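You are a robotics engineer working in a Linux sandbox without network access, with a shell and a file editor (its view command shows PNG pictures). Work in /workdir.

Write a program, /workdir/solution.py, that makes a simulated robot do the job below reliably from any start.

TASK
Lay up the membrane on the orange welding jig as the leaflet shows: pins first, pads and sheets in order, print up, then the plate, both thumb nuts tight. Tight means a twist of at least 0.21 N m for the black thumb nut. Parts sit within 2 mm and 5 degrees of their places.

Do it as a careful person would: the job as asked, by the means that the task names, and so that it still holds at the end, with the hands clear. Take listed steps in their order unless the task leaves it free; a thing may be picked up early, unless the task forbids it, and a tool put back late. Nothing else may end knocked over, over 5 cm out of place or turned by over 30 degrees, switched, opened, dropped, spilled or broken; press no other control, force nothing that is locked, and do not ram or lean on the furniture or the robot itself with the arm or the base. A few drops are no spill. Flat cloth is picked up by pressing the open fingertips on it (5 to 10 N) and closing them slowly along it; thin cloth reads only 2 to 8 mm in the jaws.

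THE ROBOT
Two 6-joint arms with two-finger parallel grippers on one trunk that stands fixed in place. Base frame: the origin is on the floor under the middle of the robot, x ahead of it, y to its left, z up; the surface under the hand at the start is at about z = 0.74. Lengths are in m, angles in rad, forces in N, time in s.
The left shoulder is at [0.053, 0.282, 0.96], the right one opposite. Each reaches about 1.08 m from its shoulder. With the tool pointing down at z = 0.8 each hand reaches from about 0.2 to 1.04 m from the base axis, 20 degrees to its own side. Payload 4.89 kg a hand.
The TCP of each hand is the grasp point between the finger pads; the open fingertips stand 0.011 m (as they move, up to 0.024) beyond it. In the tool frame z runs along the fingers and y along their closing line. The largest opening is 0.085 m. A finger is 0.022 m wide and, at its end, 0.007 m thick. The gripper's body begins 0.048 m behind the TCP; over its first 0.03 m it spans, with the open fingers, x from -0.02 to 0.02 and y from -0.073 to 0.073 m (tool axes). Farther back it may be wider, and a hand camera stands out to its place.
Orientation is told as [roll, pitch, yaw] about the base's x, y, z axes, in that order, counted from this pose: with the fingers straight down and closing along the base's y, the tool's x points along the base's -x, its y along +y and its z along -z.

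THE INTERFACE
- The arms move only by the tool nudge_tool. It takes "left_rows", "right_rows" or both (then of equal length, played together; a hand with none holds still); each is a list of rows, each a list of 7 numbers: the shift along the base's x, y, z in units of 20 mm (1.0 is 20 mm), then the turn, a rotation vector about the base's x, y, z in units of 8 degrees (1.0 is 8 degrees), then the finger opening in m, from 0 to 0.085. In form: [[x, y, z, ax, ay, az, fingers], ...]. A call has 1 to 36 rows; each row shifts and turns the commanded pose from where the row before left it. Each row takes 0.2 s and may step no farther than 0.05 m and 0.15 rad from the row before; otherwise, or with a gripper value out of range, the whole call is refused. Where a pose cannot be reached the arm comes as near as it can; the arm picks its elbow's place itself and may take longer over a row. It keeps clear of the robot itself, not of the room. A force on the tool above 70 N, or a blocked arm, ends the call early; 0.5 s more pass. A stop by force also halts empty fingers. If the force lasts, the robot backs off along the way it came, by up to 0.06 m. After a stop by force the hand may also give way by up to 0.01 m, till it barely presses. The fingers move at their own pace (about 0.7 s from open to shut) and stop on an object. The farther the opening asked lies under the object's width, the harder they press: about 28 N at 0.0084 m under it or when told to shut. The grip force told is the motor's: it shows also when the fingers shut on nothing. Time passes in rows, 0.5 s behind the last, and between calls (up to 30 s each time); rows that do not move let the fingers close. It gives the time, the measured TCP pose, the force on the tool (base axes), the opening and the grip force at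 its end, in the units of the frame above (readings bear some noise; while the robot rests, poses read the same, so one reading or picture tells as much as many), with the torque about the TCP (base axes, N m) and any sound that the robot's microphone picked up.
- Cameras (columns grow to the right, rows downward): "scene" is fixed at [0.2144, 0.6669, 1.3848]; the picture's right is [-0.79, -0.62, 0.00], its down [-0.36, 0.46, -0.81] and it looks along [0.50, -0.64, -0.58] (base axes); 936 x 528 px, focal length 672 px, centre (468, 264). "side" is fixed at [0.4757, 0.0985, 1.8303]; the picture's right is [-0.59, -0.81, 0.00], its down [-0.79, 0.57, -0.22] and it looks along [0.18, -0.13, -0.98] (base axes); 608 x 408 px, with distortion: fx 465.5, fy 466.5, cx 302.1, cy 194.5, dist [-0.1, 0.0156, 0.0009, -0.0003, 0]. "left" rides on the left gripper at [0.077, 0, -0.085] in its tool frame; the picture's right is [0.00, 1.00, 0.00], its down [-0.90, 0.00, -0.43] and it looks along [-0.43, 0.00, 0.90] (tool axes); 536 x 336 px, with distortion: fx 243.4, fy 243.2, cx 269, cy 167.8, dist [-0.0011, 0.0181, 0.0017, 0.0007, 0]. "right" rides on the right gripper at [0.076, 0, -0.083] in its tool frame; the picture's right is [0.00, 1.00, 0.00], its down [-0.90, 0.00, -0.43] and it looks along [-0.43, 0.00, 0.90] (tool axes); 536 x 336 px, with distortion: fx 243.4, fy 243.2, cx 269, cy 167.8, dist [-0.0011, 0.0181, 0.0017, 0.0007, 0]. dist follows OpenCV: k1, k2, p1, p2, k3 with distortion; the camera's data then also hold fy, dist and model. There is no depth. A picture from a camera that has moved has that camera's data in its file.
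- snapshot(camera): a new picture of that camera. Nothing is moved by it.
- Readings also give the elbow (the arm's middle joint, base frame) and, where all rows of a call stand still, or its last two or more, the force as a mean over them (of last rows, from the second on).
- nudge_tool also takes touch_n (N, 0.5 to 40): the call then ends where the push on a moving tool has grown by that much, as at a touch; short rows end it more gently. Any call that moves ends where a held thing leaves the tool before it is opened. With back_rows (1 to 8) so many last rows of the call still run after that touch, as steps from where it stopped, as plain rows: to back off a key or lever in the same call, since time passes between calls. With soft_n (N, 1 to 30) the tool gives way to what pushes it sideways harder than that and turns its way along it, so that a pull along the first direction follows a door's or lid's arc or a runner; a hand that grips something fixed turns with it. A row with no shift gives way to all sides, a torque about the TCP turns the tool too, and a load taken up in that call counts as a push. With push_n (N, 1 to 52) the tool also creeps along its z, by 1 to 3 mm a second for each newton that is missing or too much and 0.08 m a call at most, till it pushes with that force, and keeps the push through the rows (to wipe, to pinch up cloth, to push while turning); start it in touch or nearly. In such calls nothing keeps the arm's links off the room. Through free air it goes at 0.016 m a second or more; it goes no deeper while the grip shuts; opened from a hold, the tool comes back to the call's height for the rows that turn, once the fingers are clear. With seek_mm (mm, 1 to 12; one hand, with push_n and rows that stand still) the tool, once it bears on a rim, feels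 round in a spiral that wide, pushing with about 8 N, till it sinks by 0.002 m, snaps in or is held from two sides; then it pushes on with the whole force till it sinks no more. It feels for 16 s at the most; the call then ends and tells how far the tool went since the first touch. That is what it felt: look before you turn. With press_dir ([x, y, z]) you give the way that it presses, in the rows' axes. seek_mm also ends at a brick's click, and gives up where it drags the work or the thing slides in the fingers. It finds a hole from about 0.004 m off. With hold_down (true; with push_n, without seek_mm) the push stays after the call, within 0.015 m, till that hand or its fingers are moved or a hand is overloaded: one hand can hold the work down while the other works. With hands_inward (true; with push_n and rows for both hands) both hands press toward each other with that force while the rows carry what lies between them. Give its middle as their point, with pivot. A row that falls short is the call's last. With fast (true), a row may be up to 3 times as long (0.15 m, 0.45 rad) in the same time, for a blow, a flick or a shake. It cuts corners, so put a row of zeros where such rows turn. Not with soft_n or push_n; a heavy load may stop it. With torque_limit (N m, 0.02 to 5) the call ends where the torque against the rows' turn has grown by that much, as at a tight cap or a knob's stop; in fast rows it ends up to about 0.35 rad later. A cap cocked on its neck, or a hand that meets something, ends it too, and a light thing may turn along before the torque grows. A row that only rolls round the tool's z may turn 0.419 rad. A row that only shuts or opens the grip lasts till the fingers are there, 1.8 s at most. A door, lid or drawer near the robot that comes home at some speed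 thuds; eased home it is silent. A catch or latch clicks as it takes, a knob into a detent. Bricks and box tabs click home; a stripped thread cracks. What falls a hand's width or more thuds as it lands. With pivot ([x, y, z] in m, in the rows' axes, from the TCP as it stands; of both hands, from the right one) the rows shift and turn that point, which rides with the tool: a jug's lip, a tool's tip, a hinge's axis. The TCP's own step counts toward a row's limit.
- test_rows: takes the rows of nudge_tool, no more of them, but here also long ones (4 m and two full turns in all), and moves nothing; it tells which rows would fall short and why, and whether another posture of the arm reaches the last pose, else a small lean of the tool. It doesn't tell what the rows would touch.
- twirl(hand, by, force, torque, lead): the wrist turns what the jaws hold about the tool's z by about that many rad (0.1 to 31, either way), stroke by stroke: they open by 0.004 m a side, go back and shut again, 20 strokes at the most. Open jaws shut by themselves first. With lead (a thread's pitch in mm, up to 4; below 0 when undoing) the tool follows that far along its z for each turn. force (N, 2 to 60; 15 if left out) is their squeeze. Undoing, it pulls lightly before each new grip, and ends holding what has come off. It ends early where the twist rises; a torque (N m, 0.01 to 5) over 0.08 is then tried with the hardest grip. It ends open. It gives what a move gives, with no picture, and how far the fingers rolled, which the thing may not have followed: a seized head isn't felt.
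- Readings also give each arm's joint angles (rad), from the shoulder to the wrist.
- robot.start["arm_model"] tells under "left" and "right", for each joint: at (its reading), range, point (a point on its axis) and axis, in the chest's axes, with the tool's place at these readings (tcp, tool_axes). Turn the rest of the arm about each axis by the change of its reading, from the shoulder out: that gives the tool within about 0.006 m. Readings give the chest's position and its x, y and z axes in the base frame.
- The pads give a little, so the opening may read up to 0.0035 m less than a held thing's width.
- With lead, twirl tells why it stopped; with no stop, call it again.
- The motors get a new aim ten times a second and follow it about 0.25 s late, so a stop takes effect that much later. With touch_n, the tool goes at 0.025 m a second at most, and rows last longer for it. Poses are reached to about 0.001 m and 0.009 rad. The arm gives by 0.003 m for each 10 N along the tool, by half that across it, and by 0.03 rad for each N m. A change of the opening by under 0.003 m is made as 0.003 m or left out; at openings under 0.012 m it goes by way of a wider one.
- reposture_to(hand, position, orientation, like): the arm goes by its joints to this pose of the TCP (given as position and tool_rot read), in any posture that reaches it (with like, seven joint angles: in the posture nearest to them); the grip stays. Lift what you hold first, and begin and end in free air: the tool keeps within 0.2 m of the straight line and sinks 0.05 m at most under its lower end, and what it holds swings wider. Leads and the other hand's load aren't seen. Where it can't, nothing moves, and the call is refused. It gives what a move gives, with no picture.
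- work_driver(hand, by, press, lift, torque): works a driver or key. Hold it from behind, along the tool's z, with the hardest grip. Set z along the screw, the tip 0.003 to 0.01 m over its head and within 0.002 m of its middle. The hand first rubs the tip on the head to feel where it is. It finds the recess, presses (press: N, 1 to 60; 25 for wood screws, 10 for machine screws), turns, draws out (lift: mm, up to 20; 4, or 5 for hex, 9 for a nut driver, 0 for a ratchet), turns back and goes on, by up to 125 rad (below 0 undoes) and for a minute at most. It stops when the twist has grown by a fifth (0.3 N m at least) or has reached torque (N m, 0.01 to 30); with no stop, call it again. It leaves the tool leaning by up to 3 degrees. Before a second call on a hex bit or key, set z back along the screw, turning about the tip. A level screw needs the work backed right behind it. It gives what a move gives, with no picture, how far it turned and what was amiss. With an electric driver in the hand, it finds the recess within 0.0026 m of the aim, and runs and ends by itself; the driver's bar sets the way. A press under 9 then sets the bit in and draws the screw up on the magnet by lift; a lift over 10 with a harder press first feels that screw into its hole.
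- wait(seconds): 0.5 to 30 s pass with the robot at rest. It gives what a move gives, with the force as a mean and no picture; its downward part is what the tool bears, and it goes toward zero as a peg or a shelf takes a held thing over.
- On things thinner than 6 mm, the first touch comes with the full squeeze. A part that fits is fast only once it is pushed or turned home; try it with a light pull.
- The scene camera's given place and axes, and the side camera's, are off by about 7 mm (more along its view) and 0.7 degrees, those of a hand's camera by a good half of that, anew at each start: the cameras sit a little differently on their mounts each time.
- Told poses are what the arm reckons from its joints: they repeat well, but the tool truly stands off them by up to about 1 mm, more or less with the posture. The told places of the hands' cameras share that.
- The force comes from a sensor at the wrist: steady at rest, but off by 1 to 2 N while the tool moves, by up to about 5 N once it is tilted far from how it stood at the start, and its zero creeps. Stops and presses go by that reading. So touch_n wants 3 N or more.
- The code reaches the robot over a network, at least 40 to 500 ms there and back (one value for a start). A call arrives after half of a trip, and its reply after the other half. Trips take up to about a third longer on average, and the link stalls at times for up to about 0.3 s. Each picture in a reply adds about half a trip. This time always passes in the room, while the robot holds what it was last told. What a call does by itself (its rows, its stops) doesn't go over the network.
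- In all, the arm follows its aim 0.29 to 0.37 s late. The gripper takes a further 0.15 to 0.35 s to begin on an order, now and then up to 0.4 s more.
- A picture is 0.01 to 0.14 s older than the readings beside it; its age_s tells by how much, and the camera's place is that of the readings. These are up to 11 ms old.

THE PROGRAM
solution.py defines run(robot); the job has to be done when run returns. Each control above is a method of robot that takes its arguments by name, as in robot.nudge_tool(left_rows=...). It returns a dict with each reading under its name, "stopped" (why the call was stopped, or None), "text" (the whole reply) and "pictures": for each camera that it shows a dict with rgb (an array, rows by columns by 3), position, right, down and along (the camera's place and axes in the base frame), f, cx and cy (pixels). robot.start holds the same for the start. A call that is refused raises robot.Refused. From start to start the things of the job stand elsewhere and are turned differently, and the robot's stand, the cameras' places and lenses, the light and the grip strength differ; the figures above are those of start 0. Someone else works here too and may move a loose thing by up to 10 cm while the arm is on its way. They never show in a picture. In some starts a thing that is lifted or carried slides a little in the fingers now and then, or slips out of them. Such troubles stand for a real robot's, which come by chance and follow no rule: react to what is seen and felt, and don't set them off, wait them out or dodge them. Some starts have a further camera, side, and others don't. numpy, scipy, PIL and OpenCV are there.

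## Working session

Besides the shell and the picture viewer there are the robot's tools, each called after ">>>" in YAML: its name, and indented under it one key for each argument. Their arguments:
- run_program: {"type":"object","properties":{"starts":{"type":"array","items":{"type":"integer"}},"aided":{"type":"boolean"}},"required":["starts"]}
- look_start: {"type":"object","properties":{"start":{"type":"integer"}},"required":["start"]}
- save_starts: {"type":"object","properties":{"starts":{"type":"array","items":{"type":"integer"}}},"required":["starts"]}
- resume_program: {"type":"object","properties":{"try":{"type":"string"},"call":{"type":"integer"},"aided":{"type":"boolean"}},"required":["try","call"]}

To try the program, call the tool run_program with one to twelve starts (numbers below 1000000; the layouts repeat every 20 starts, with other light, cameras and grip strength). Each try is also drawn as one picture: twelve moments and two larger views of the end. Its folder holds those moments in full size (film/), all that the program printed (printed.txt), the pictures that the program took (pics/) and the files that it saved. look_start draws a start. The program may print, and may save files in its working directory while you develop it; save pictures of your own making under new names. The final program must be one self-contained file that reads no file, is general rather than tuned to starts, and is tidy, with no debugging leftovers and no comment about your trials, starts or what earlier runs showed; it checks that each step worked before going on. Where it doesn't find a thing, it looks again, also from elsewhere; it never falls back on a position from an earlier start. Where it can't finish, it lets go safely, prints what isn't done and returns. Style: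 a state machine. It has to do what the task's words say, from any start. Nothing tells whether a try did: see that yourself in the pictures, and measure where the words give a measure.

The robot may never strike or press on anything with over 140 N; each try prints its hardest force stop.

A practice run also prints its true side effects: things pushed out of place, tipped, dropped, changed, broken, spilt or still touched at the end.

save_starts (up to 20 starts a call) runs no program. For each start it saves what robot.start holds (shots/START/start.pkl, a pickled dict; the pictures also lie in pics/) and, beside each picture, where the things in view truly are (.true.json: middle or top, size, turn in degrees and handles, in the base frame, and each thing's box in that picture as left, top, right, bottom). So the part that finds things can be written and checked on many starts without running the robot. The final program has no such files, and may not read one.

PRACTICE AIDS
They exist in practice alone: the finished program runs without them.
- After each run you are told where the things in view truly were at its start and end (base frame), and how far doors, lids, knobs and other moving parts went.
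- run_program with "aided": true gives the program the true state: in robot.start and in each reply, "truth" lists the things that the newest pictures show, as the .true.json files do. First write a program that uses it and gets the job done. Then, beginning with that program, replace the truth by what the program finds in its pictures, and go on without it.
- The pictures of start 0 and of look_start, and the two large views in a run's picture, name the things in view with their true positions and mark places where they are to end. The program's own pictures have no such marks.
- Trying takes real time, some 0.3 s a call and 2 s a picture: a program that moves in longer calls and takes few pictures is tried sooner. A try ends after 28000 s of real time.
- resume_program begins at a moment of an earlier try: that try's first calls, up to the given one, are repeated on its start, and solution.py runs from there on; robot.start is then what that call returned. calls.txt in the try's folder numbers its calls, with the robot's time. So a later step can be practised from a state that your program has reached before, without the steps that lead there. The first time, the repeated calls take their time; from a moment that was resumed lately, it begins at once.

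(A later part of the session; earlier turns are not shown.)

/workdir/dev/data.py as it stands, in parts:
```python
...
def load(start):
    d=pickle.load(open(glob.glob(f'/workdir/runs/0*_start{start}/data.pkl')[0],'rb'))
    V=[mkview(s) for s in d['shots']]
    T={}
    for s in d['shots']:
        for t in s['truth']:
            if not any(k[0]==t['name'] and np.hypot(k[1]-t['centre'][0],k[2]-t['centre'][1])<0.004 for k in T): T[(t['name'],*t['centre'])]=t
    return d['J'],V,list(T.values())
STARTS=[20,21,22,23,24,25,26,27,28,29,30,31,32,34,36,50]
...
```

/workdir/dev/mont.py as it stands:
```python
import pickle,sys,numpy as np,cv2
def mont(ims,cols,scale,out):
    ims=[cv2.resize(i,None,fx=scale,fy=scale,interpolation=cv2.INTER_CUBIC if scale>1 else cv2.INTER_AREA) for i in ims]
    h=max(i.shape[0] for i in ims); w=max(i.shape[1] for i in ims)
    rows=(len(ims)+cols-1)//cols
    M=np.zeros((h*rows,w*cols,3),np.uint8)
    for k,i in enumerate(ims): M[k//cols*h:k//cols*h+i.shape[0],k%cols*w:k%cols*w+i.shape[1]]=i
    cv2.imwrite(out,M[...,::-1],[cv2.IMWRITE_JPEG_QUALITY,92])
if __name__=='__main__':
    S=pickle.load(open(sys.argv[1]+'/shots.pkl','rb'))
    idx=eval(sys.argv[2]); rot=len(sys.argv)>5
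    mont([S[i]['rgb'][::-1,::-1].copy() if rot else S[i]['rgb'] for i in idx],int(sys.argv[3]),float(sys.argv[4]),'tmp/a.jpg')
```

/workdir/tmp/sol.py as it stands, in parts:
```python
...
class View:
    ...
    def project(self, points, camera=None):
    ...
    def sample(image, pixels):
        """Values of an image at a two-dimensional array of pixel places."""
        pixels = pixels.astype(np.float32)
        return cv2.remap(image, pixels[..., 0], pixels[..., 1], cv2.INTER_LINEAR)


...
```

```bash
cd /workdir; cat dev/src/b_view.py dev/src/f_arm.py dev/data.py
```

```text
# ---------------------------------------------------------------- pictures

class View:
    """A picture from a hand camera, with the correction of that camera's mounting."""

    def __init__(self, picture, tool, opening, mounting):
        self.rgb = picture['rgb'].astype(np.float32)
        u, _, vt = np.linalg.svd(np.array([picture[k] for k in ('right', 'down', 'along')]).T)
        self.told = Pose(picture['position'], u @ vt)
        self.focal = np.array([picture['f'], picture.get('fy', picture['f'])])
        self.centre = np.array([picture['cx'], picture['cy']])
        self.dist = np.array(picture.get('dist', np.zeros(5)), float)
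        self.tool, self.opening = tool, opening
        self.remount(mounting)

    def remount(self, mounting):
        self.camera = self.told.nudged(mounting)
        hidden = np.zeros(self.rgb.shape[:2], np.uint8)
        for piece in hand_pieces(self.opening):
            self.cover(hidden, self.tool(piece))
        hidden[:3] = hidden[-1:] = hidden[:, :1] = hidden[:, -1:] = 1
        self.clear = 1.0 - cv2.dilate(hidden, np.ones((5, 5), np.uint8)).astype(np.float32)

    def project(self, points, camera=None):
        camera = camera or self.camera
        q = (np.asarray(points, float) - camera.p) @ camera.R
        depth = np.maximum(q[..., 2], 1e-3)
        x, y = np.clip(q[..., 0] / depth, -9, 9), np.clip(q[..., 1] / depth, -9, 9)
        r2 = np.minimum(x * x + y * y, 2.0)
        k1, k2, p1, p2, k3 = self.dist
        gain = 1 + r2 * (k1 + r2 * (k2 + r2 * k3))
        return self.centre + self.focal * np.stack(
            [x * gain + 2 * p1 * x * y + p2 * (r2 + 2 * x * x),
             y * gain + 2 * p2 * x * y + p1 * (r2 + 2 * y * y)], -1)

    def cover(self, mask, points):
        """Paint the outline of a convex solid into a mask of this picture."""
        hull = cv2.convexHull(np.round(self.project(points)).astype(np.int32))
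        cv2.fillConvexPoly(mask, hull, 1)

    @staticmethod
    def sample(image, pixels):
        """Values of an image at a two-dimensional array of pixel places."""
        pixels = pixels.astype(np.float32)
        return cv2.remap(image, pixels[..., 0], pixels[..., 1], cv2.INTER_LINEAR)


# ---------------------------------------------------------------- the arms

class Link:
    """Calls the robot and keeps its latest readings."""

    def __init__(self, robot):
        self.robot = robot
        self.reply = robot.start

    def call(self, control, **arguments):
        try:
            reply = getattr(self.robot, control)(**arguments)
        except self.robot.Refused as refusal:
            raise Trouble(f'{control} was refused: {refusal}')
        if 'time_s' in reply:
            self.reply = reply
        return reply


class Arm:
    """One arm: its commanded pose (aim), its readings and its camera."""

    def __init__(self, link, name):
        self.link, self.name = link, name
        self.side = 1 if name == 'left' else -1
        self.aim = self.pose
        self.opening = min(self.width, WIDE_OPEN)
        self.mounting = np.zeros(6)
        start = link.robot.start
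        model = start['arm_model'][name]
        point, across = np.array(model['point']), np.array(model['axis'][1])
        in_plane = point - np.outer(point @ across, across)
        self.shoulder = np.array(start['chest position']) + point[0]
        self.stretch = sum(np.linalg.norm(in_plane[a] - in_plane[b]) for a, b in ((3, 1), (4, 3)))
        self.offset = (point[6] - point[0]) @ across
        self.hand = (model['tcp'] - point[5]) @ model['tool_axes'][2]
        self.wrist = np.sqrt(np.sum((model['tcp'] - point[5]) ** 2) - self.hand ** 2)

    def reading(self, what):
        return np.array(self.link.reply[f'{self.name}_{what}'], float)

    @property
    def pose(self):
        R = Rotation.from_euler('xyz', self.reading('tool_rot')).as_matrix() @ FINGERS_DOWN
        return Pose(self.reading('position'), R)

    @property
    def width(self):
        return float(self.reading('gripper_width'))

    def spare_reach(self, pose):
        """How much farther the elbow could stretch with the tool at this pose."""
        wrist = pose.p - self.hand * pose.R[:, 2] - self.shoulder
        radius = max(np.hypot(*wrist[:2]), abs(self.offset) + 1e-3)
        heading = np.arctan2(wrist[1], wrist[0]) - np.arcsin(self.offset / radius)
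        across = np.array([-np.sin(heading), np.cos(heading), 0.0])
        forearm_end = wrist - self.offset * across - self.wrist * unit(np.cross(pose.R[:, 2], across))
        return self.stretch - np.linalg.norm(forearm_end)

    def outward(self, point):
        """The level axis about which the tool leans to reach farther toward a point."""
        return np.cross(unit((point - self.shoulder) * (1, 1, 0)), UP)

    def angles(self, R):
        """Yaw and lean, with the yaw inside the range of the wrist."""
        angles = split_axes(R)
        middle = -0.45 * self.side
        angles[0] = middle + wrap(angles[0] - middle)
        return angles

    def move(self, *poses, opening=None, step=0.04, rest=0, **options):
        """Go through poses in straight lines; returns why it was stopped, or None."""
        if opening is not None:
            self.opening = float(np.clip(opening, 0.0, WIDE_OPEN))
        path = [self.aim]
        for goal in poses:
            start = path[-1]
            a, b = self.angles(start.R), self.angles(goal.R)
            count = int(np.ceil(max(np.linalg.norm(goal.p - start.p) / step,
                                    (abs(b[0] - a[0]) + np.linalg.norm(b[1:] - a[1:])) / 0.145, 1)))
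            for share in np.arange(1, count + 1) / count:
                angles = a + share * (b - a)
                path.append(Pose(start.p + share * (goal.p - start.p),
                                 tool_axes(angles[0], angles[1:])))
        path += [path[-1]] * rest
        for first in range(0, len(path) - 1, 36):
            part = path[first:first + 37]
            rows = [[*((b.p - a.p) / 0.02).tolist(),
                     *(turn_vector(b.R @ a.R.T) / np.radians(8)).tolist(), self.opening]
                    for a, b in zip(part, part[1:])]
            stopped = self.link.call('nudge_tool', **{f'{self.name}_rows': rows}, **options)['stopped']
            self.aim = self.pose if stopped else part[-1]
            if stopped:
                return stopped
        return None

    def jaws(self, opening):
        return self.move(opening=opening, rest=3)

    def look(self):
        picture = self.link.call('snapshot', camera=self.name)['pictures'][self.name]
        return View(picture, self.pose, self.width, self.mounting)
import sys,glob,pickle,importlib,numpy as np,cv2,subprocess
sys.path.insert(0,'/workdir/dev'); sys.path.insert(0,'/workdir/tmp')
subprocess.run('cat /workdir/dev/src/[a-g]_*.py > /workdir/tmp/sol.py',shell=True)
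from sol import *
import sol
from mont import mont
np.set_printoptions(precision=4,suppress=True,linewidth=160)
def mkview(s,mount=None):
    p=dict(s['pic']); p['rgb']=cv2.imdecode(p['rgb'],1)
    v=View(p,Pose(*s['tool']),s['w'],np.zeros(6) if mount is None else mount); v.tag=s['tag']; v.hand=s['hand']; return v
def load(start):
    d=pickle.load(open(glob.glob(f'/workdir/runs/0*_start{start}/data.pkl')[0],'rb'))
    V=[mkview(s) for s in d['shots']]
    T={}
    for s in d['shots']:
        for t in s['truth']:
            if not any(k[0]==t['name'] and np.hypot(k[1]-t['centre'][0],k[2]-t['centre'][1])<0.004 for k in T): T[(t['name'],*t['centre'])]=t
    return d['J'],V,list(T.values())
STARTS=[20,21,22,23,24,25,26,27,28,29,30,31,32,34,36,50]
def show(v):
    im=np.clip(v.rgb,0,255).astype(np.uint8).copy()
    cs,_=cv2.findContours((v.clear<0.5).astype(np.uint8),cv2.RETR_LIST,cv2.CHAIN_APPROX_SIMPLE)
    cv2.drawContours(im,cs,-1,(255,0,255),1); return im
```

View /workdir/start0/pics/000_scene.png

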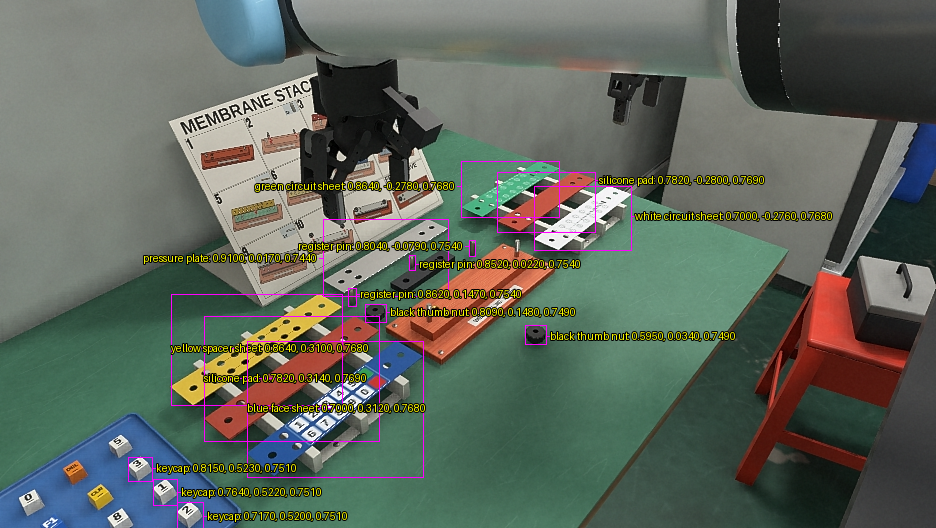

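```bash
cd /workdir; cat dev/collect1.py; cat dev/mont.py; cat dev/e5.py; cat dev/e6.py; head -c 2500 truth_all.txt
```

```text
import pickle
def run(robot):
    link=Link(robot); L,Rr=Arm(link,'left'),Arm(link,'right')
    shots=[]
    def snap(a,tag):
        o=link.call('snapshot',camera=a.name); p=dict(o['pictures'][a.name])
        p['rgb']=cv2.imencode('.png',p['rgb'])[1]
        shots.append(dict(pic=p,tag=tag,hand=a.name,tool=(a.pose.p,a.pose.R),w=a.width,truth=o.get('truth'),t=link.reply['time_s']))
    def lean(a,p,yaw,base=(0,0)):
        for l in np.arange(0,1.0,0.05):
            P=Pose(p,turn(a.outward(np.array(p))*l)@tool_axes(yaw,base))
            if a.spare_reach(P)>0.012: break
        return P
    def go(a,P):
        s=a.move(P,step=0.05,rest=1)
        e=np.linalg.norm(a.pose.p-P.p)
        if s or e>0.003: print('ERR',a.name,P.p,e,s,a.spare_reach(P),link.reply['text'][-200:]); a.aim=a.pose
    for a in (L,Rr): go(a,Pose([0.56,0.22*a.side,1.02],tool_axes(0))); snap(a,'first')
    T=[t for s in shots for t in s['truth']]+robot.start['truth']
    b=[t for t in T if 'blue' in t['name']][0]['centre']
    J=np.array([b[0]+0.02,b[1]-0.295,0.74])
    for a,o in ((L,Rr),(Rr,L)):
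        s=a.side
        go(o,Pose([0.48,-0.42*s+J[1],0.98],tool_axes(0)))
        for p,yaw in (((0.0,0,0.135),0),((0,-0.07*s,0.125),s*np.pi/2),((0,0.0,0.16),-s*0.8),((0,0.07*s,0.125),-s*np.pi/2),((0,0.10*s,0.095),-s*np.pi/2)):
            go(a,lean(a,J+p,yaw)); snap(a,'cal')
        go(a,lean(a,J+(0,0.09*s,0.2),0))
        for x,y,z,pitch in ((-0.15,0.09,0.2,0),(0.0,0.09,0.2,0),(0.14,0.09,0.19,0),(0.22,0.3,0.2,-0.3),(0.14,0.3,0.19,0),(0.0,0.3,0.2,0),(-0.15,0.3,0.2,0)):
            go(a,lean(a,J+(x,y*s,z),0,(0,pitch))); snap(a,'survey')
    pickle.dump(dict(J=J,shots=shots),open('data.pkl','wb'))
import pickle,sys,numpy as np,cv2
def mont(ims,cols,scale,out):
    ims=[cv2.resize(i,None,fx=scale,fy=scale,interpolation=cv2.INTER_CUBIC if scale>1 else cv2.INTER_AREA) for i in ims]
    h=max(i.shape[0] for i in ims); w=max(i.shape[1] for i in ims)
    rows=(len(ims)+cols-1)//cols
    M=np.zeros((h*rows,w*cols,3),np.uint8)
    for k,i in enumerate(ims): M[k//cols*h:k//cols*h+i.shape[0],k%cols*w:k%cols*w+i.shape[1]]=i
    cv2.imwrite(out,M[...,::-1],[cv2.IMWRITE_JPEG_QUALITY,92])
if __name__=='__main__':
    S=pickle.load(open(sys.argv[1]+'/shots.pkl','rb'))
    idx=eval(sys.argv[2]); rot=len(sys.argv)>5
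    mont([S[i]['rgb'][::-1,::-1].copy() if rot else S[i]['rgb'] for i in idx],int(sys.argv[3]),float(sys.argv[4]),'tmp/a.jpg')
J=np.array([0.570,0.017])
def settle(b,h,p,R,tol=0.0003):
    p=np.array(p); b.go(h,p,R)
    for i in range(4):
        e=p-b.pos(h); er=Rot.from_matrix(R@b.rot(h).T).as_rotvec()
        if np.abs(e[:2]).max()<tol and np.abs(er).max()<0.003: break
        b.go(h,b.cmd[h][0]+0.7*e,Rot.from_rotvec(0.7*er).as_matrix()@b.cmd[h][1])
def park(b,h):
    s=1 if h=='left' else -1
    b.go(h,np.r_[b.cmd[h][0][:2],0.9]); b.go(h,[0.55,0.4*s,0.95])
def run(robot):
    b=Bot(robot)
    h='left'; R=rpy(0,0,-np.pi/2)
    park(b,'right')
    for src,z,dst,yaw in (([0.488,-0.024],0.74,[0,-0.082],-np.pi/2),([0.68,0.059],0.744,[0.012,0.082],-np.pi/2),([0.702,0.025],0.74,[-0.012,0.082],-np.pi/2)):
        R=rpy(0,0,yaw)
        b.go(h,src+[0.85],R,w=0.024); settle(b,h,src+[z+0.04],R); b.go(h,w=0.004,hold=3); b.note(h,'grip')
        b.go(h,src+[0.85]); q=J+dst; b.go(h,np.r_[q,0.85]); settle(b,h,np.r_[q,0.812],R)
        b.go(h,np.r_[b.cmd[h][0][:2],0.793],step=0.002,touch_n=6); b.note(h,'in')
        if b.pos(h)[2]>0.798:
            b.last=robot.nudge_tool(left_rows=[[0]*6+[0.004]]*3,push_n=12,seek_mm=3); b.note(h,'seek'); b.sync(h)
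        b.go(h,w=0.015,hold=3); b.note(h,'open'); b.snap(h); b.go(h,np.r_[b.cmd[h][0][:2],0.85]); b.snap(h); b.tell('pin')
    top=0.768
    for h,name,c,yaw,th in (('right','pad',[0.632,-0.28],-1,0.003),('right','green',[0.714,-0.278],-1,0.001),('left','yellow',[0.714,0.31],1,0.001),('right','white',[0.55,-0.276],-1,0.001),('left','blue',[0.55,0.312],1,0.001),('left','pad',[0.632,0.314],1,0.003),('left','plate',[0.76,0.015],-2,0.008)):
        s=1 if h=='left' else -1
        o='right' if h=='left' else 'left'
        if abs(b.pos(o)[1])<0.3: park(b,o)
        a=np.radians(yaw); R=rpy(0,0,-s*np.pi/2+a); off=0.028*s if name!='plate' else 0
        g=np.array(c)+off*np.array([-np.sin(a),np.cos(a)])
        zg=0.768+0.012 if name!='plate' else 0.763
        dz=zg-(0.768 if name!='plate' else 0.74)
        b.go(h,np.r_[b.cmd[h][0][:2],0.87]); b.go(h,np.r_[g,0.87],R,w=0.062); settle(b,h,np.r_[g,zg],R); b.go(h,w=0.048 if name!='plate' else 0.04,hold=3); b.note(h,name)
        b.go(h,np.r_[g,0.85]); b.note(h,'lifted'); R=rpy(0,0,-s*np.pi/2); q=J+[0,off]; b.go(h,np.r_[q,0.85],R); settle(b,h,np.r_[q,0.803+dz],R); b.snap(h,name); b.tell(name)
        b.go(h,np.r_[b.cmd[h][0][:2],0.792+dz],step=0.002,touch_n=4); b.note(h,'on studs'); b.snap(h,name); b.tell(name)
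        b.go(h,np.r_[b.cmd[h][0][:2],top+dz-0.002],step=0.002,touch_n=6); b.note(h,'down'); b.snap(h,name); b.tell(name)
        b.go(h,w=0.062,hold=3); b.go(h,np.r_[b.cmd[h][0][:2],0.85]); b.snap(h,name); b.tell(name)
        top+=th
    b.dump()
J=np.array([0.570,0.017])
def settle(b,h,p,R,tol=0.0003):
    p=np.array(p); b.go(h,p,R)
    for i in range(4):
        e=p-b.pos(h); er=Rot.from_matrix(R@b.rot(h).T).as_rotvec()
        if np.abs(e[:2]).max()<tol and np.abs(er).max()<0.003: break
        b.go(h,b.cmd[h][0]+0.7*e,Rot.from_rotvec(0.7*er).as_matrix()@b.cmd[h][1])
def park(b,h):
    s=1 if h=='left' else -1
    b.go(h,np.r_[b.cmd[h][0][:2],0.9]); b.go(h,[0.55,0.4*s,0.95])

def full(b): print('   >>',[l for l in b.last['text'].split('\n') if not l.startswith(('left_','right_','chest','time_s'))], {k:v for k,v in b.last.items() if not k.startswith(('left_','right_','chest','time_s','text','pictures','truth','stopped'))})
def run(robot):
    b=Bot(robot)
    for h,c,s in (('left',[0.805,0.235],1),('right',[0.399,-0.318],-1)):
        o='right' if h=='left' else 'left'
        if abs(b.pos(o)[1])<0.3: park(b,o)
        R=rpy(0,0,-s*np.pi/2)
        b.go(h,c+[0.86],R,w=0.045); b.go(h,c+[0.81],R); b.snap(h); settle(b,h,c+[0.7685],R); b.snap(h); b.go(h,w=0.024,hold=3); b.note(h,'grip'); b.snap(h)
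        b.go(h,c+[0.86]); q=J+[0,0.108*s]; b.go(h,np.r_[q,0.86]); settle(b,h,np.r_[q,0.832],R); b.snap(h); b.tell('nut')
        b.go(h,np.r_[b.cmd[h][0][:2],0.815],step=0.002,touch_n=4); b.note(h,'on'); b.snap(h); b.tell('nut')
        for i in range(3):
            b.last=robot.twirl(hand=h,by=31,lead=1.25,torque=0.3); b.sync(h); b.note(h,'twirl'); full(b); b.snap(h); b.tell('nut')
            if b.last['stopped']: break
        b.go(h,w=0.045,hold=2); b.go(h,np.r_[b.cmd[h][0][:2],0.86]); b.snap(h)
    b.dump()
--- 0 [0.6825, 0.2542, 1.0454] [0.6082, -0.2145, 1.0182] [0.0002, -0.0001, 0.96] [1.0, -0.0002, 0.0] ['scene', 'right', 'left', 'side']
{'name': 'black thumb nut', 'centre': [0.595, 0.034, 0.749], 'size': [0.03, 0.03, 0.017], 'yaw': -117.0, 'tilt': 0, 'foot_top_z': [0.74, 0.757]}
{'name': 'black thumb nut', 'centre': [0.809, 0.148, 0.749], 'size': [0.03, 0.03, 0.017], 'yaw': 126.0, 'tilt': 0, 'foot_top_z': [0.74, 0.757]}
{'name': 'blue face sheet', 'centre': [0.7, 0.312, 0.768], 'size': [0.25, 0.05, 0.001], 'yaw': -89.0, 'tilt': 0, 'foot_top_z': [0.768, 0.769]}
{'name': 'green circuit sheet', 'centre': [0.864, -0.278, 0.768], 'size': [0.25, 0.05, 0.001], 'yaw': -91.0, 'tilt': 0, 'foot_top_z': [0.768, 0.769]}
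{'name': 'keycap', 'centre': [0.715, 0.574, 0.751], 'size': [0.018, 0.018, 0.015], 'yaw': -91.0, 'tilt': 0, 'foot_top_z': [0.744, 0.759]}
{'name': 'keycap', 'centre': [0.717, 0.52, 0.751], 'size': [0.018, 0.018, 0.015], 'yaw': -85.0, 'tilt': 0, 'foot_top_z': [0.744, 0.759]}
{'name': 'keycap', 'centre': [0.764, 0.522, 0.751], 'size': [0.018, 0.018, 0.015], 'yaw': -91.0, 'tilt': 0, 'foot_top_z': [0.744, 0.759]}
{'name': 'keycap', 'centre': [0.815, 0.523, 0.751], 'size': [0.018, 0.018, 0.015], 'yaw': -88.0, 'tilt': 0, 'foot_top_z': [0.744, 0.759]}
{'name': 'pressure plate', 'centre': [0.91, 0.017, 0.744], 'size': [0.25, 0.05, 0.008], 'yaw': -91.0, 'tilt': 0, 'foot_top_z': [0.74, 0.748]}
{'name': 'register pin', 'centre': [0.804, -0.079, 0.754], 'size': [0.01, 0.01, 0.029], 'yaw': 32.0, 'tilt': 0, 'foot_top_z': [0.74, 0.769]}
{'name': 'register pin', 'centre': [0.852, 0.022, 0.754], 'size': [0.01, 0.01, 0.029], 'yaw': 87.0, 'tilt': 0, 'foot_top_z': [0.74, 0.769]}
{'name': 'register pin', 'centre': [0.862, 0.147, 0.754], 'size': [0.01, 0.01, 0.029], 'yaw': -52.0, 'tilt': 0, 'foot_top_z': [0.74, 0.769]}
{'name': 'silicone pad', 'centre': [0.782, -0.28, 0.769], 'size': [0.25, 0.05, 0.003], 'yaw': -91.0, 'tilt': 0, 'foot_top_z': [0.768, 0.771]}
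{'name': 'silicone pad', 'centre': [0.782, 0.314, 0.769], 'size': [0.25, 0.05, 0.003], 'yaw': -89.0, 'tilt': 0, 'foot_top_z': [0.768, 0.771]}
{'name': 'white circuit sheet', 'centre': [0.7, -0.276, 0.768], 'size': [0.25, 0.05, 0.001], 'yaw': -91.0, 'tilt': 0, 'foot_top_z': [0.768, 0.769]}
{'name': 'yellow spacer sheet', 'centre': [0.864, 0.31, 0.768], 'size': [0.25, 0.05, 0.001], 'yaw': -89.0, 'tilt': 0, 'foot_top_z': [0.768, 0.769]}
--- 1 [0.621, 0.2787, 1.0294] [0.6165, -0.283, 1.0828] [-0.0, 0.0001, 0.9599] [1.0, -0.
```

```bash
cd /workdir; cat > tmp/v1.py <<'E'
from data import *
J,V,T=load(20)
mont([np.clip(V[i].rgb,0,255).astype(np.uint8) for i in (0,2,3,4,5,6,7,8,9)],3,1.0,'tmp/a.jpg')
E
PYTHONPATH=dev python3 tmp/v1.py
```

```text
Traceback (most recent call last):
  File "/workdir/tmp/v1.py", line 1, in <module>
    from data import *
  File "/workdir/dev/data.py", line 1, in <module>
    import sys,glob,pickle,importlib,numpy as np,cv2,subprocess
ModuleNotFoundError: No module named 'cv2'
```

View /workdir/tmp/a.jpg

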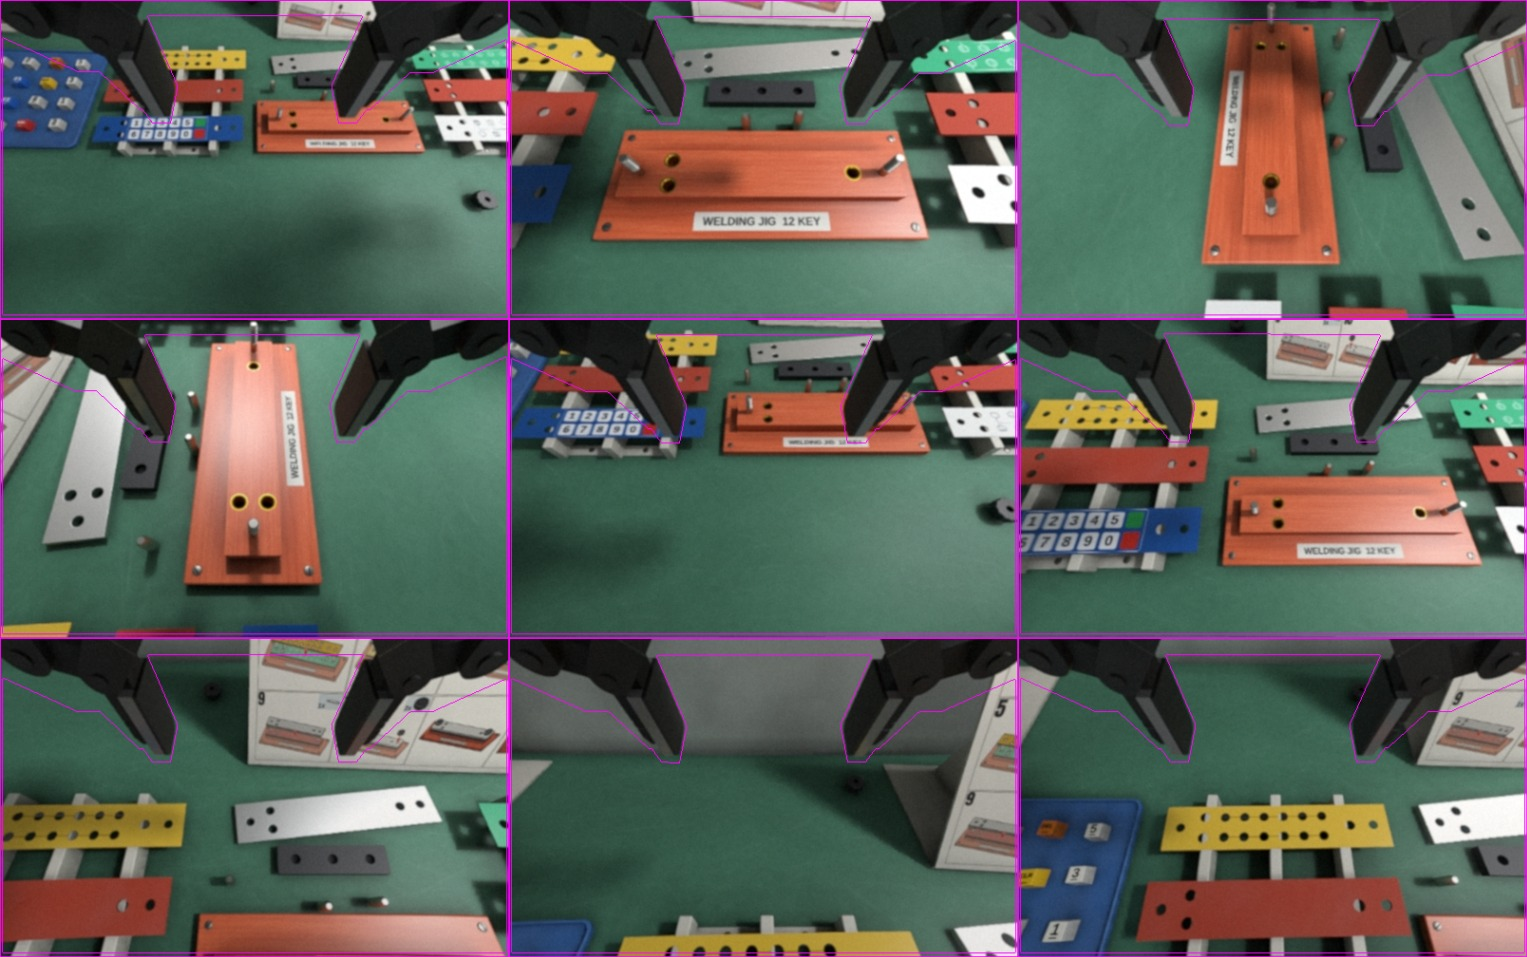

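```bash
cd /workdir; echo $PYTHONPATH; cat > tmp/py <<'E'
#!/bin/bash
PYTHONPATH=$PYTHONPATH:/workdir/dev:/workdir/tmp exec python3 "$@"
E
chmod +x tmp/py; tmp/py tmp/v1.py; cat dev/m2.py | head -80
```

```text
import sys; sys.path.insert(0,'dev')
from vis0 import *
from mont import mont
cal=np.load('tmp/cal1.npy')
S=pickle.load(open('runs/003_start1/shots.pkl','rb'))
S2=pickle.load(open('runs/004_start1/shots.pkl','rb'))
def tile(s,cx,cy,z,r=0.03,res=0.00015):
    im=View(s,cal).ortho(cx-r,cx+r,cy-r,cy+r,z,res)
    for k in range(0,int(2*r*1000)+1,2):
        p=int(k*0.001/res); L=14 if k%10==0 else 5
        cv2.line(im,(p,0),(p,L),(0,255,255),1); cv2.line(im,(0,p),(L,p),(0,255,255),1)
    return im
ims=[tile(S[8],0.57,0.107,0.768),tile(S[9],0.57,-0.073,0.768),tile(S2[1],0.632,0.41,0.771),tile(S[15],0.805,0.235,0.757),tile(S[15],0.765,0.11,0.748),tile(S[13],0.632,0.218,0.771)]
mont(ims,3,1,'tmp/a.jpg')
# holes by thresholding
def holes(s,box,z,test):
    res=0.0002
    im=View(s,cal).ortho(*box,z,res).astype(int)
    m=test(im).astype(np.uint8)
    cs,h=cv2.findContours(m,cv2.RETR_CCOMP,cv2.CHAIN_APPROX_NONE)
    for c,hh in zip(cs,h[0]):
        if cv2.contourArea(c)>1000:
            (u,v),(a,b),an=cv2.fitEllipse(c) if hh[3]>=0 else cv2.minAreaRect(c)
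            print('hole' if hh[3]>=0 else 'outer',round(box[1]-v*res,4),round(box[3]-u*res,4),round(a*res*1000,1),round(b*res*1000,1))
print('pad');holes(S[13],(0.6,0.665,0.18,0.45),0.771,lambda i:(i[...,0]-i[...,1])>55)
print('yellow');holes(S[14],(0.68,0.75,0.18,0.45),0.769,lambda i:(i[...,0]-i[...,2])>75)
print('plate');holes(S[15],(0.72,0.80,0.06,0.16),0.748,lambda i:(i[...,0])>170)
```

View /workdir/tmp/a.jpg

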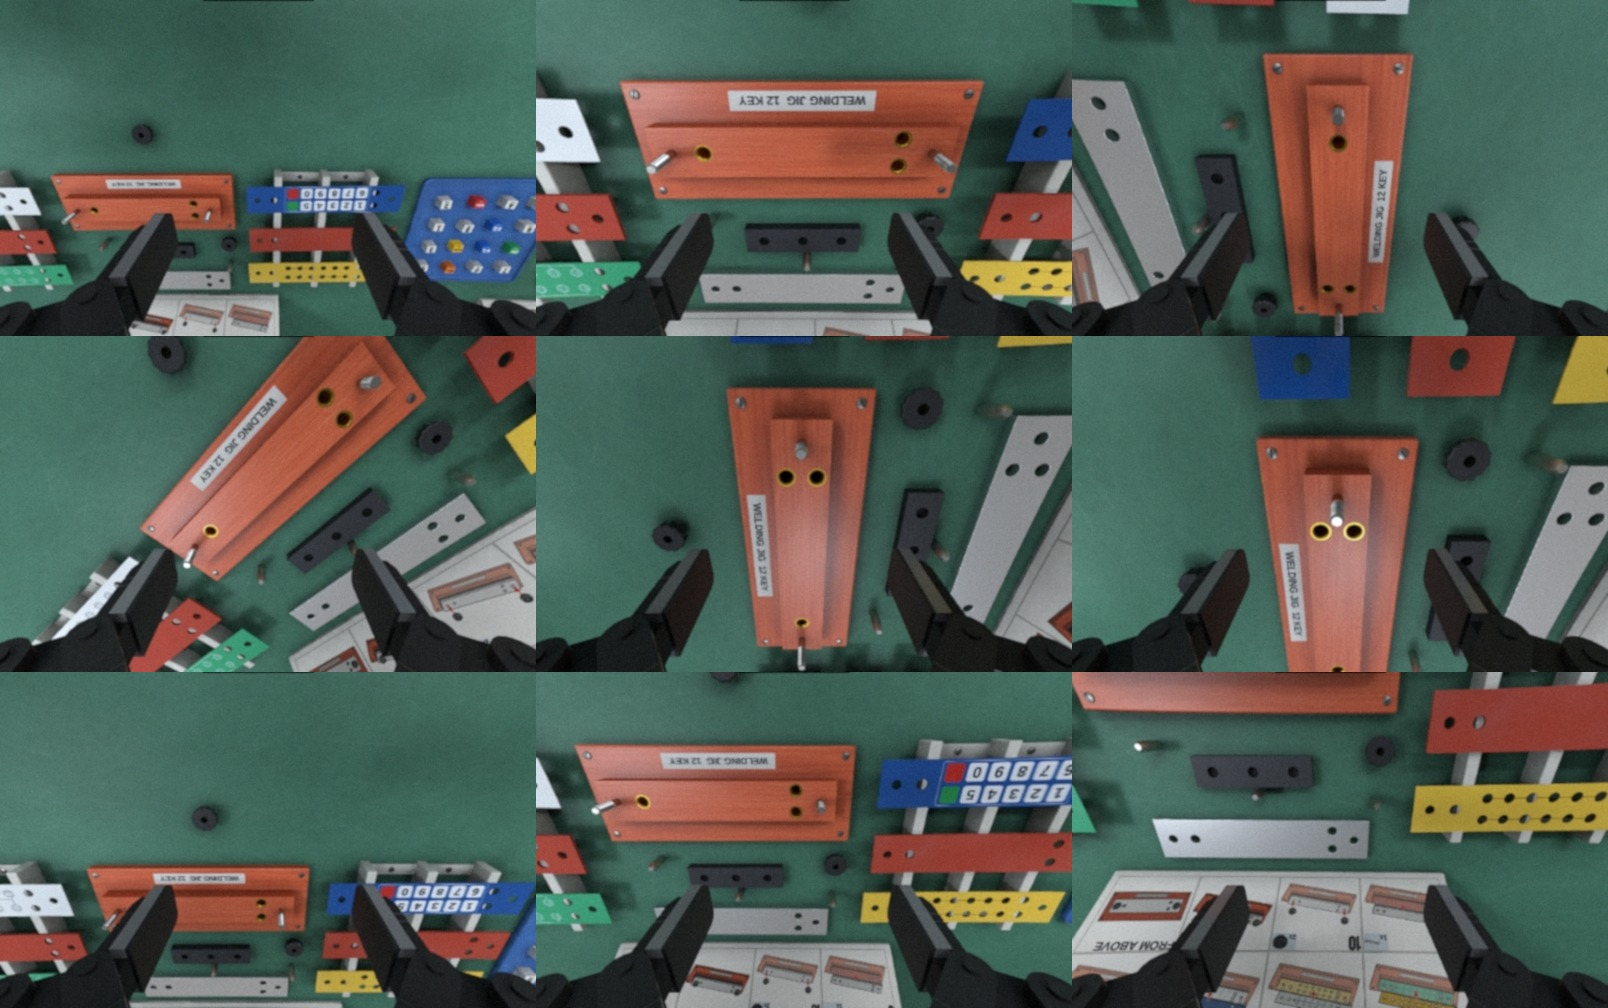

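```bash
cd /workdir; grep -c "register pin" truth_all.txt; grep "register pin" truth_all.txt | grep -v "'tilt': 0" ; grep "thumb nut" truth_all.txt | grep -v "'tilt': 0"; cat > tmp/v2.py <<'E'
from data import *
def col(V,pts):
    out=[]
    for v in V:
        px=v.project(pts)[None]; c=v.sample(v.rgb,px)[0]; ok=v.sample(v.clear,px)[0]>0.99
        if ok.sum()>5: out.append(np.median(c[ok],0))
    return np.array(out)
def grid(c,sx,sy): return np.array([(c[0]+a,c[1]+b,c[2]) for a in np.linspace(-sx,sx,7) for b in np.linspace(-sy,sy,9)])
R={}
for s in STARTS:
    J,V,T=load(s)
    for h in ('left','right'):
        W=[v for v in V if v.hand==h]
        it={'mat':grid(J+(-.1,0,0),.02,.15),'jig':grid(J+(0,0,.028),.015,.06),'label':grid(J+(-.04,0,.012),.005,.05),'holder':grid(J+(.11,0,.01),.01,.05)}
        for t in T:
            if any(k in t['name'] for k in ('sheet','pad','plate')):
                p=np.vstack([grid(np.array(t['centre'])+(0,d,0),.02,.012) for d in (-.1,.1)]); it[t['name'][:8]]=p
        for k,p in it.items():
            c=col(W,p)
            if len(c): R.setdefault(k,[]).append(c)
for k,c in R.items():
    a=np.vstack(c); l=np.log(a+4); f=np.c_[l[:,0]-l[:,1],l[:,2]-l[:,1],a[:,1]]
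    print(k,'median rgb',np.median(a,0)); print('   rg',np.percentile(f[:,0],[1,10,50,90,99]).round(2),'bg',np.percentile(f[:,1],[1,10,50,90,99]).round(2),'G',np.percentile(f[:,2],[1,10,50,90,99]).round())
E
tmp/py tmp/v2.py
```

```text
60
   register pin [0.702, 0.048, 0.754] -34.0 0
   register pin [0.73, -0.075, 0.758] -90.0 0
   register pin [0.73, -0.033, 0.758] -90.0 0
   register pin [0.646, 0.213, 0.754] -141.0 0
   register pin [0.838, -0.031, 0.754] 79.0 0
   register pin [0.88, -0.033, 0.758] -90.0 0
   register pin [0.602, 0.221, 0.754] -94.0 0
   register pin [0.858, -0.033, 0.754] 120.0 0
   register pin [0.88, 0.067, 0.758] -90.0 0
   register pin [0.782, 0.084, 0.754] 83.0 0
   register pin [0.786, 0.029, 0.754] -56.0 0
   register pin [0.807, 0.182, 0.754] 176.0 0
   register pin [0.837, -0.147, 0.754] 35.0 0
   register pin [0.88, -0.033, 0.758] -90.0 0
   register pin [0.968, 0.098, 0.754] -165.0 0
   register pin [0.766, -0.085, 0.754] 175.0 0
   register pin [0.78, 0.017, 0.758] -90.0 0
   register pin [0.797, 0.129, 0.754] 156.0 0
   register pin [0.693, 0.052, 0.745] 93.0 90
   register pin [0.73, -0.075, 0.758] -90.0 0
   register pin [0.73, -0.033, 0.758] -90.0 0
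   register pin [0.833, 0.067, 0.754] -47.0 0
   register pin [0.88, 0.025, 0.758] -90.0 0
   register pin [0.89, 0.155, 0.754] 83.0 0
   register pin [0.831, 0.169, 0.754] -4.0 0
   register pin [0.837, 0.055, 0.754] 57.0 0
   register pin [0.843, 0.203, 0.745] 92.0 90
   register pin [0.707, -0.005, 0.754] 176.0 0
   register pin [0.728, -0.171, 0.754] 133.0 0
   register pin [0.73, -0.033, 0.758] -90.0 0
   register pin [0.431, 0.272, 0.754] -3.0 0
   register pin [0.73, 0.017, 0.758] -90.0 0
   register pin [0.844, -0.155, 0.754] 142.0 0
   register pin [0.499, 0.307, 0.754] 111.0 0
   register pin [0.511, -0.07, 0.754] -85.0 0
   register pin [0.78, 0.117, 0.758] -90.0 0
   register pin [0.78, -0.033, 0.758] -90.0 0
   register pin [0.789, -0.153, 0.754] 159.0 0
   register pin [0.855, 0.053, 0.754] 121.0 0
   register pin [0.645, -0.098, 0.754] -112.0 0
   register pin [0.657, 0.196, 0.754] -70.0 0
   register pin [0.83, 0.067, 0.758] -90.0 0
   register pin [0.775, 0.205, 0.754] 169.0 0
   register pin [0.78, 0.075, 0.758] -90.0 0
   register pin [0.78, 0.117, 0.758] -90.0 0
   register pin [0.73, -0.075, 0.758] -90.0 0
   register pin [0.73, -0.033, 0.758] -90.0 0
   register pin [0.73, 0.009, 0.758] -90.0 0
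   register pin [0.772, 0.189, 0.754] 138.0 0
   register pin [0.78, 0.117, 0.758] -90.0 0
   register pin [0.791, 0.024, 0.754] 57.0 0
   register pin [0.785, 0.092, 0.754] 122.0 0
   register pin [0.82, 0.252, 0.754] 161.0 0
   register pin [0.83, 0.117, 0.758] -90.0 0
   black thumb nut [0.696, 0.1, 0.749] -16.0 0
   black thumb nut [0.866, -0.348, 0.749] -119.0 0
   black thumb nut [0.628, -0.017, 0.749] -55.0 0
   black thumb nut [0.684, 0.133, 0.749] -27.0 0
   black thumb nut [0.601, 0.299, 0.749] 160.0 0
   black thumb nut [0.907, -0.086, 0.749] -129.0 0
   black thumb nut [0.579, -0.139, 0.749] 151.0 0
   black thumb nut [1.097, 0.223, 0.749] 18.0 0
   black thumb nut [0.815, -0.2, 0.749] 144.0 0
   black thumb nut [0.977, 0.14, 0.749] -12.0 0
   black thumb nut [0.485, 0.358, 0.749] -142.0 0
   black thumb nut [0.804, -0.067, 0.749] 179.0 0
   black thumb nut [0.486, -0.292, 0.749] -158.0 0
   black thumb nut [0.723, 0.097, 0.749] -99.0 0
   black thumb nut [0.636, 0.276, 0.749] -66.0 0
   black thumb nut [0.843, 0.013, 0.749] -12.0 0
   black thumb nut [0.842, -0.003, 0.749] 75.0 0
   black thumb nut [0.872, 0.232, 0.749] 83.0 0
   black thumb nut [0.745, 0.064, 0.749] 159.0 0
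   black thumb nut [0.86, -0.262, 0.749] -48.0 0
   black thumb nut [0.488, 0.147, 0.749] 98.0 0
   black thumb nut [0.856, -0.26, 0.749] -121.0 0
   black thumb nut [0.539, -0.184, 0.749] 33.0 0
   black thumb nut [0.566, 0.258, 0.749] -86.0 0
   black thumb nut [0.909, -0.324, 0.749] -80.0 0
   black thumb nut [0.931, 0.215, 0.749] 44.0 0
   black thumb nut [0.584, -0.021, 0.749] -18.0 0
   black thumb nut [0.959, 0.379, 0.749] -171.0 0
   black thumb nut [0.786, 0.014, 0.749] -79.0 0
   black thumb nut [0.495, -0.226, 0.749] 2.0 0
   black thumb nut [0.715, 0.055, 0.749] -72.0 0
   black thumb nut [0.478, 0.325, 0.749] 109.0 0
   black thumb nut [0.892, -0.106, 0.749] -78.0 0
   black thumb nut [0.84, 0.015, 0.749] -103.0 0
   black thumb nut [0.935, 0.308, 0.749] 92.0 0
mat median rgb [ 79.3647 122.7603 100.6226]
   rg [-0.53 -0.48 -0.42 -0.35 -0.29] bg [-0.27 -0.24 -0.18 -0.13 -0.1 ] G [ 89. 102. 123. 144. 164.]
jig median rgb [203.4062 104.7646  70.6631]
   rg [0.27 0.38 0.65 0.7  0.76] bg [-0.49 -0.44 -0.36 -0.14 -0.08] G [ 66.  83. 105. 152. 182.]
label median rgb [186.667  177.625  169.2568]
   rg [-0.07 -0.02  0.03  0.15  0.26] bg [-0.15 -0.09 -0.04 -0.    0.04] G [109. 144. 178. 206. 237.]
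holder median rgb [55.0786 56.3193 57.48  ]
   rg [-0.12 -0.07 -0.04  0.03  0.07] bg [-0.07 -0.04  0.01  0.06  0.11] G [37. 46. 56. 73. 94.]
silicone median rgb [180.553   78.4958  62.0063]
   rg [0.57 0.74 0.8  0.86 0.91] bg [-0.3  -0.27 -0.2  -0.15 -0.12] G [ 56.  66.  78.  92. 101.]
green ci median rgb [ 72.9316 171.168  125.5078]
   rg [-0.97 -0.91 -0.83 -0.71 -0.58] bg [-0.39 -0.35 -0.3  -0.24 -0.21] G [119. 145. 171. 194. 216.]
yellow s median rgb [199.4258 171.7759  63.71  ]
   rg [0.09 0.11 0.15 0.2  0.24] bg [-1.06 -1.   -0.94 -0.87 -0.8 ] G [111. 143. 172. 198. 217.]
white ci median rgb [230.9229 234.6426 233.1934]
   rg [-0.09 -0.05 -0.02  0.02  0.06] bg [-0.07 -0.05 -0.    0.02  0.07] G [173. 207. 235. 254. 255.]
blue fac median rgb [ 34.666   70.9829 125.2041]
   rg [-0.8  -0.74 -0.65 -0.55 -0.12] bg [0.12 0.49 0.55 0.6  0.64] G [40. 53. 71. 86. 99.]
pressure median rgb [155.     154.4941 148.    ]
   rg [-0.17 -0.04 -0.01  0.05  0.1 ] bg [-0.13 -0.11 -0.04  0.    0.04] G [ 98. 123. 154. 190. 252.]
```

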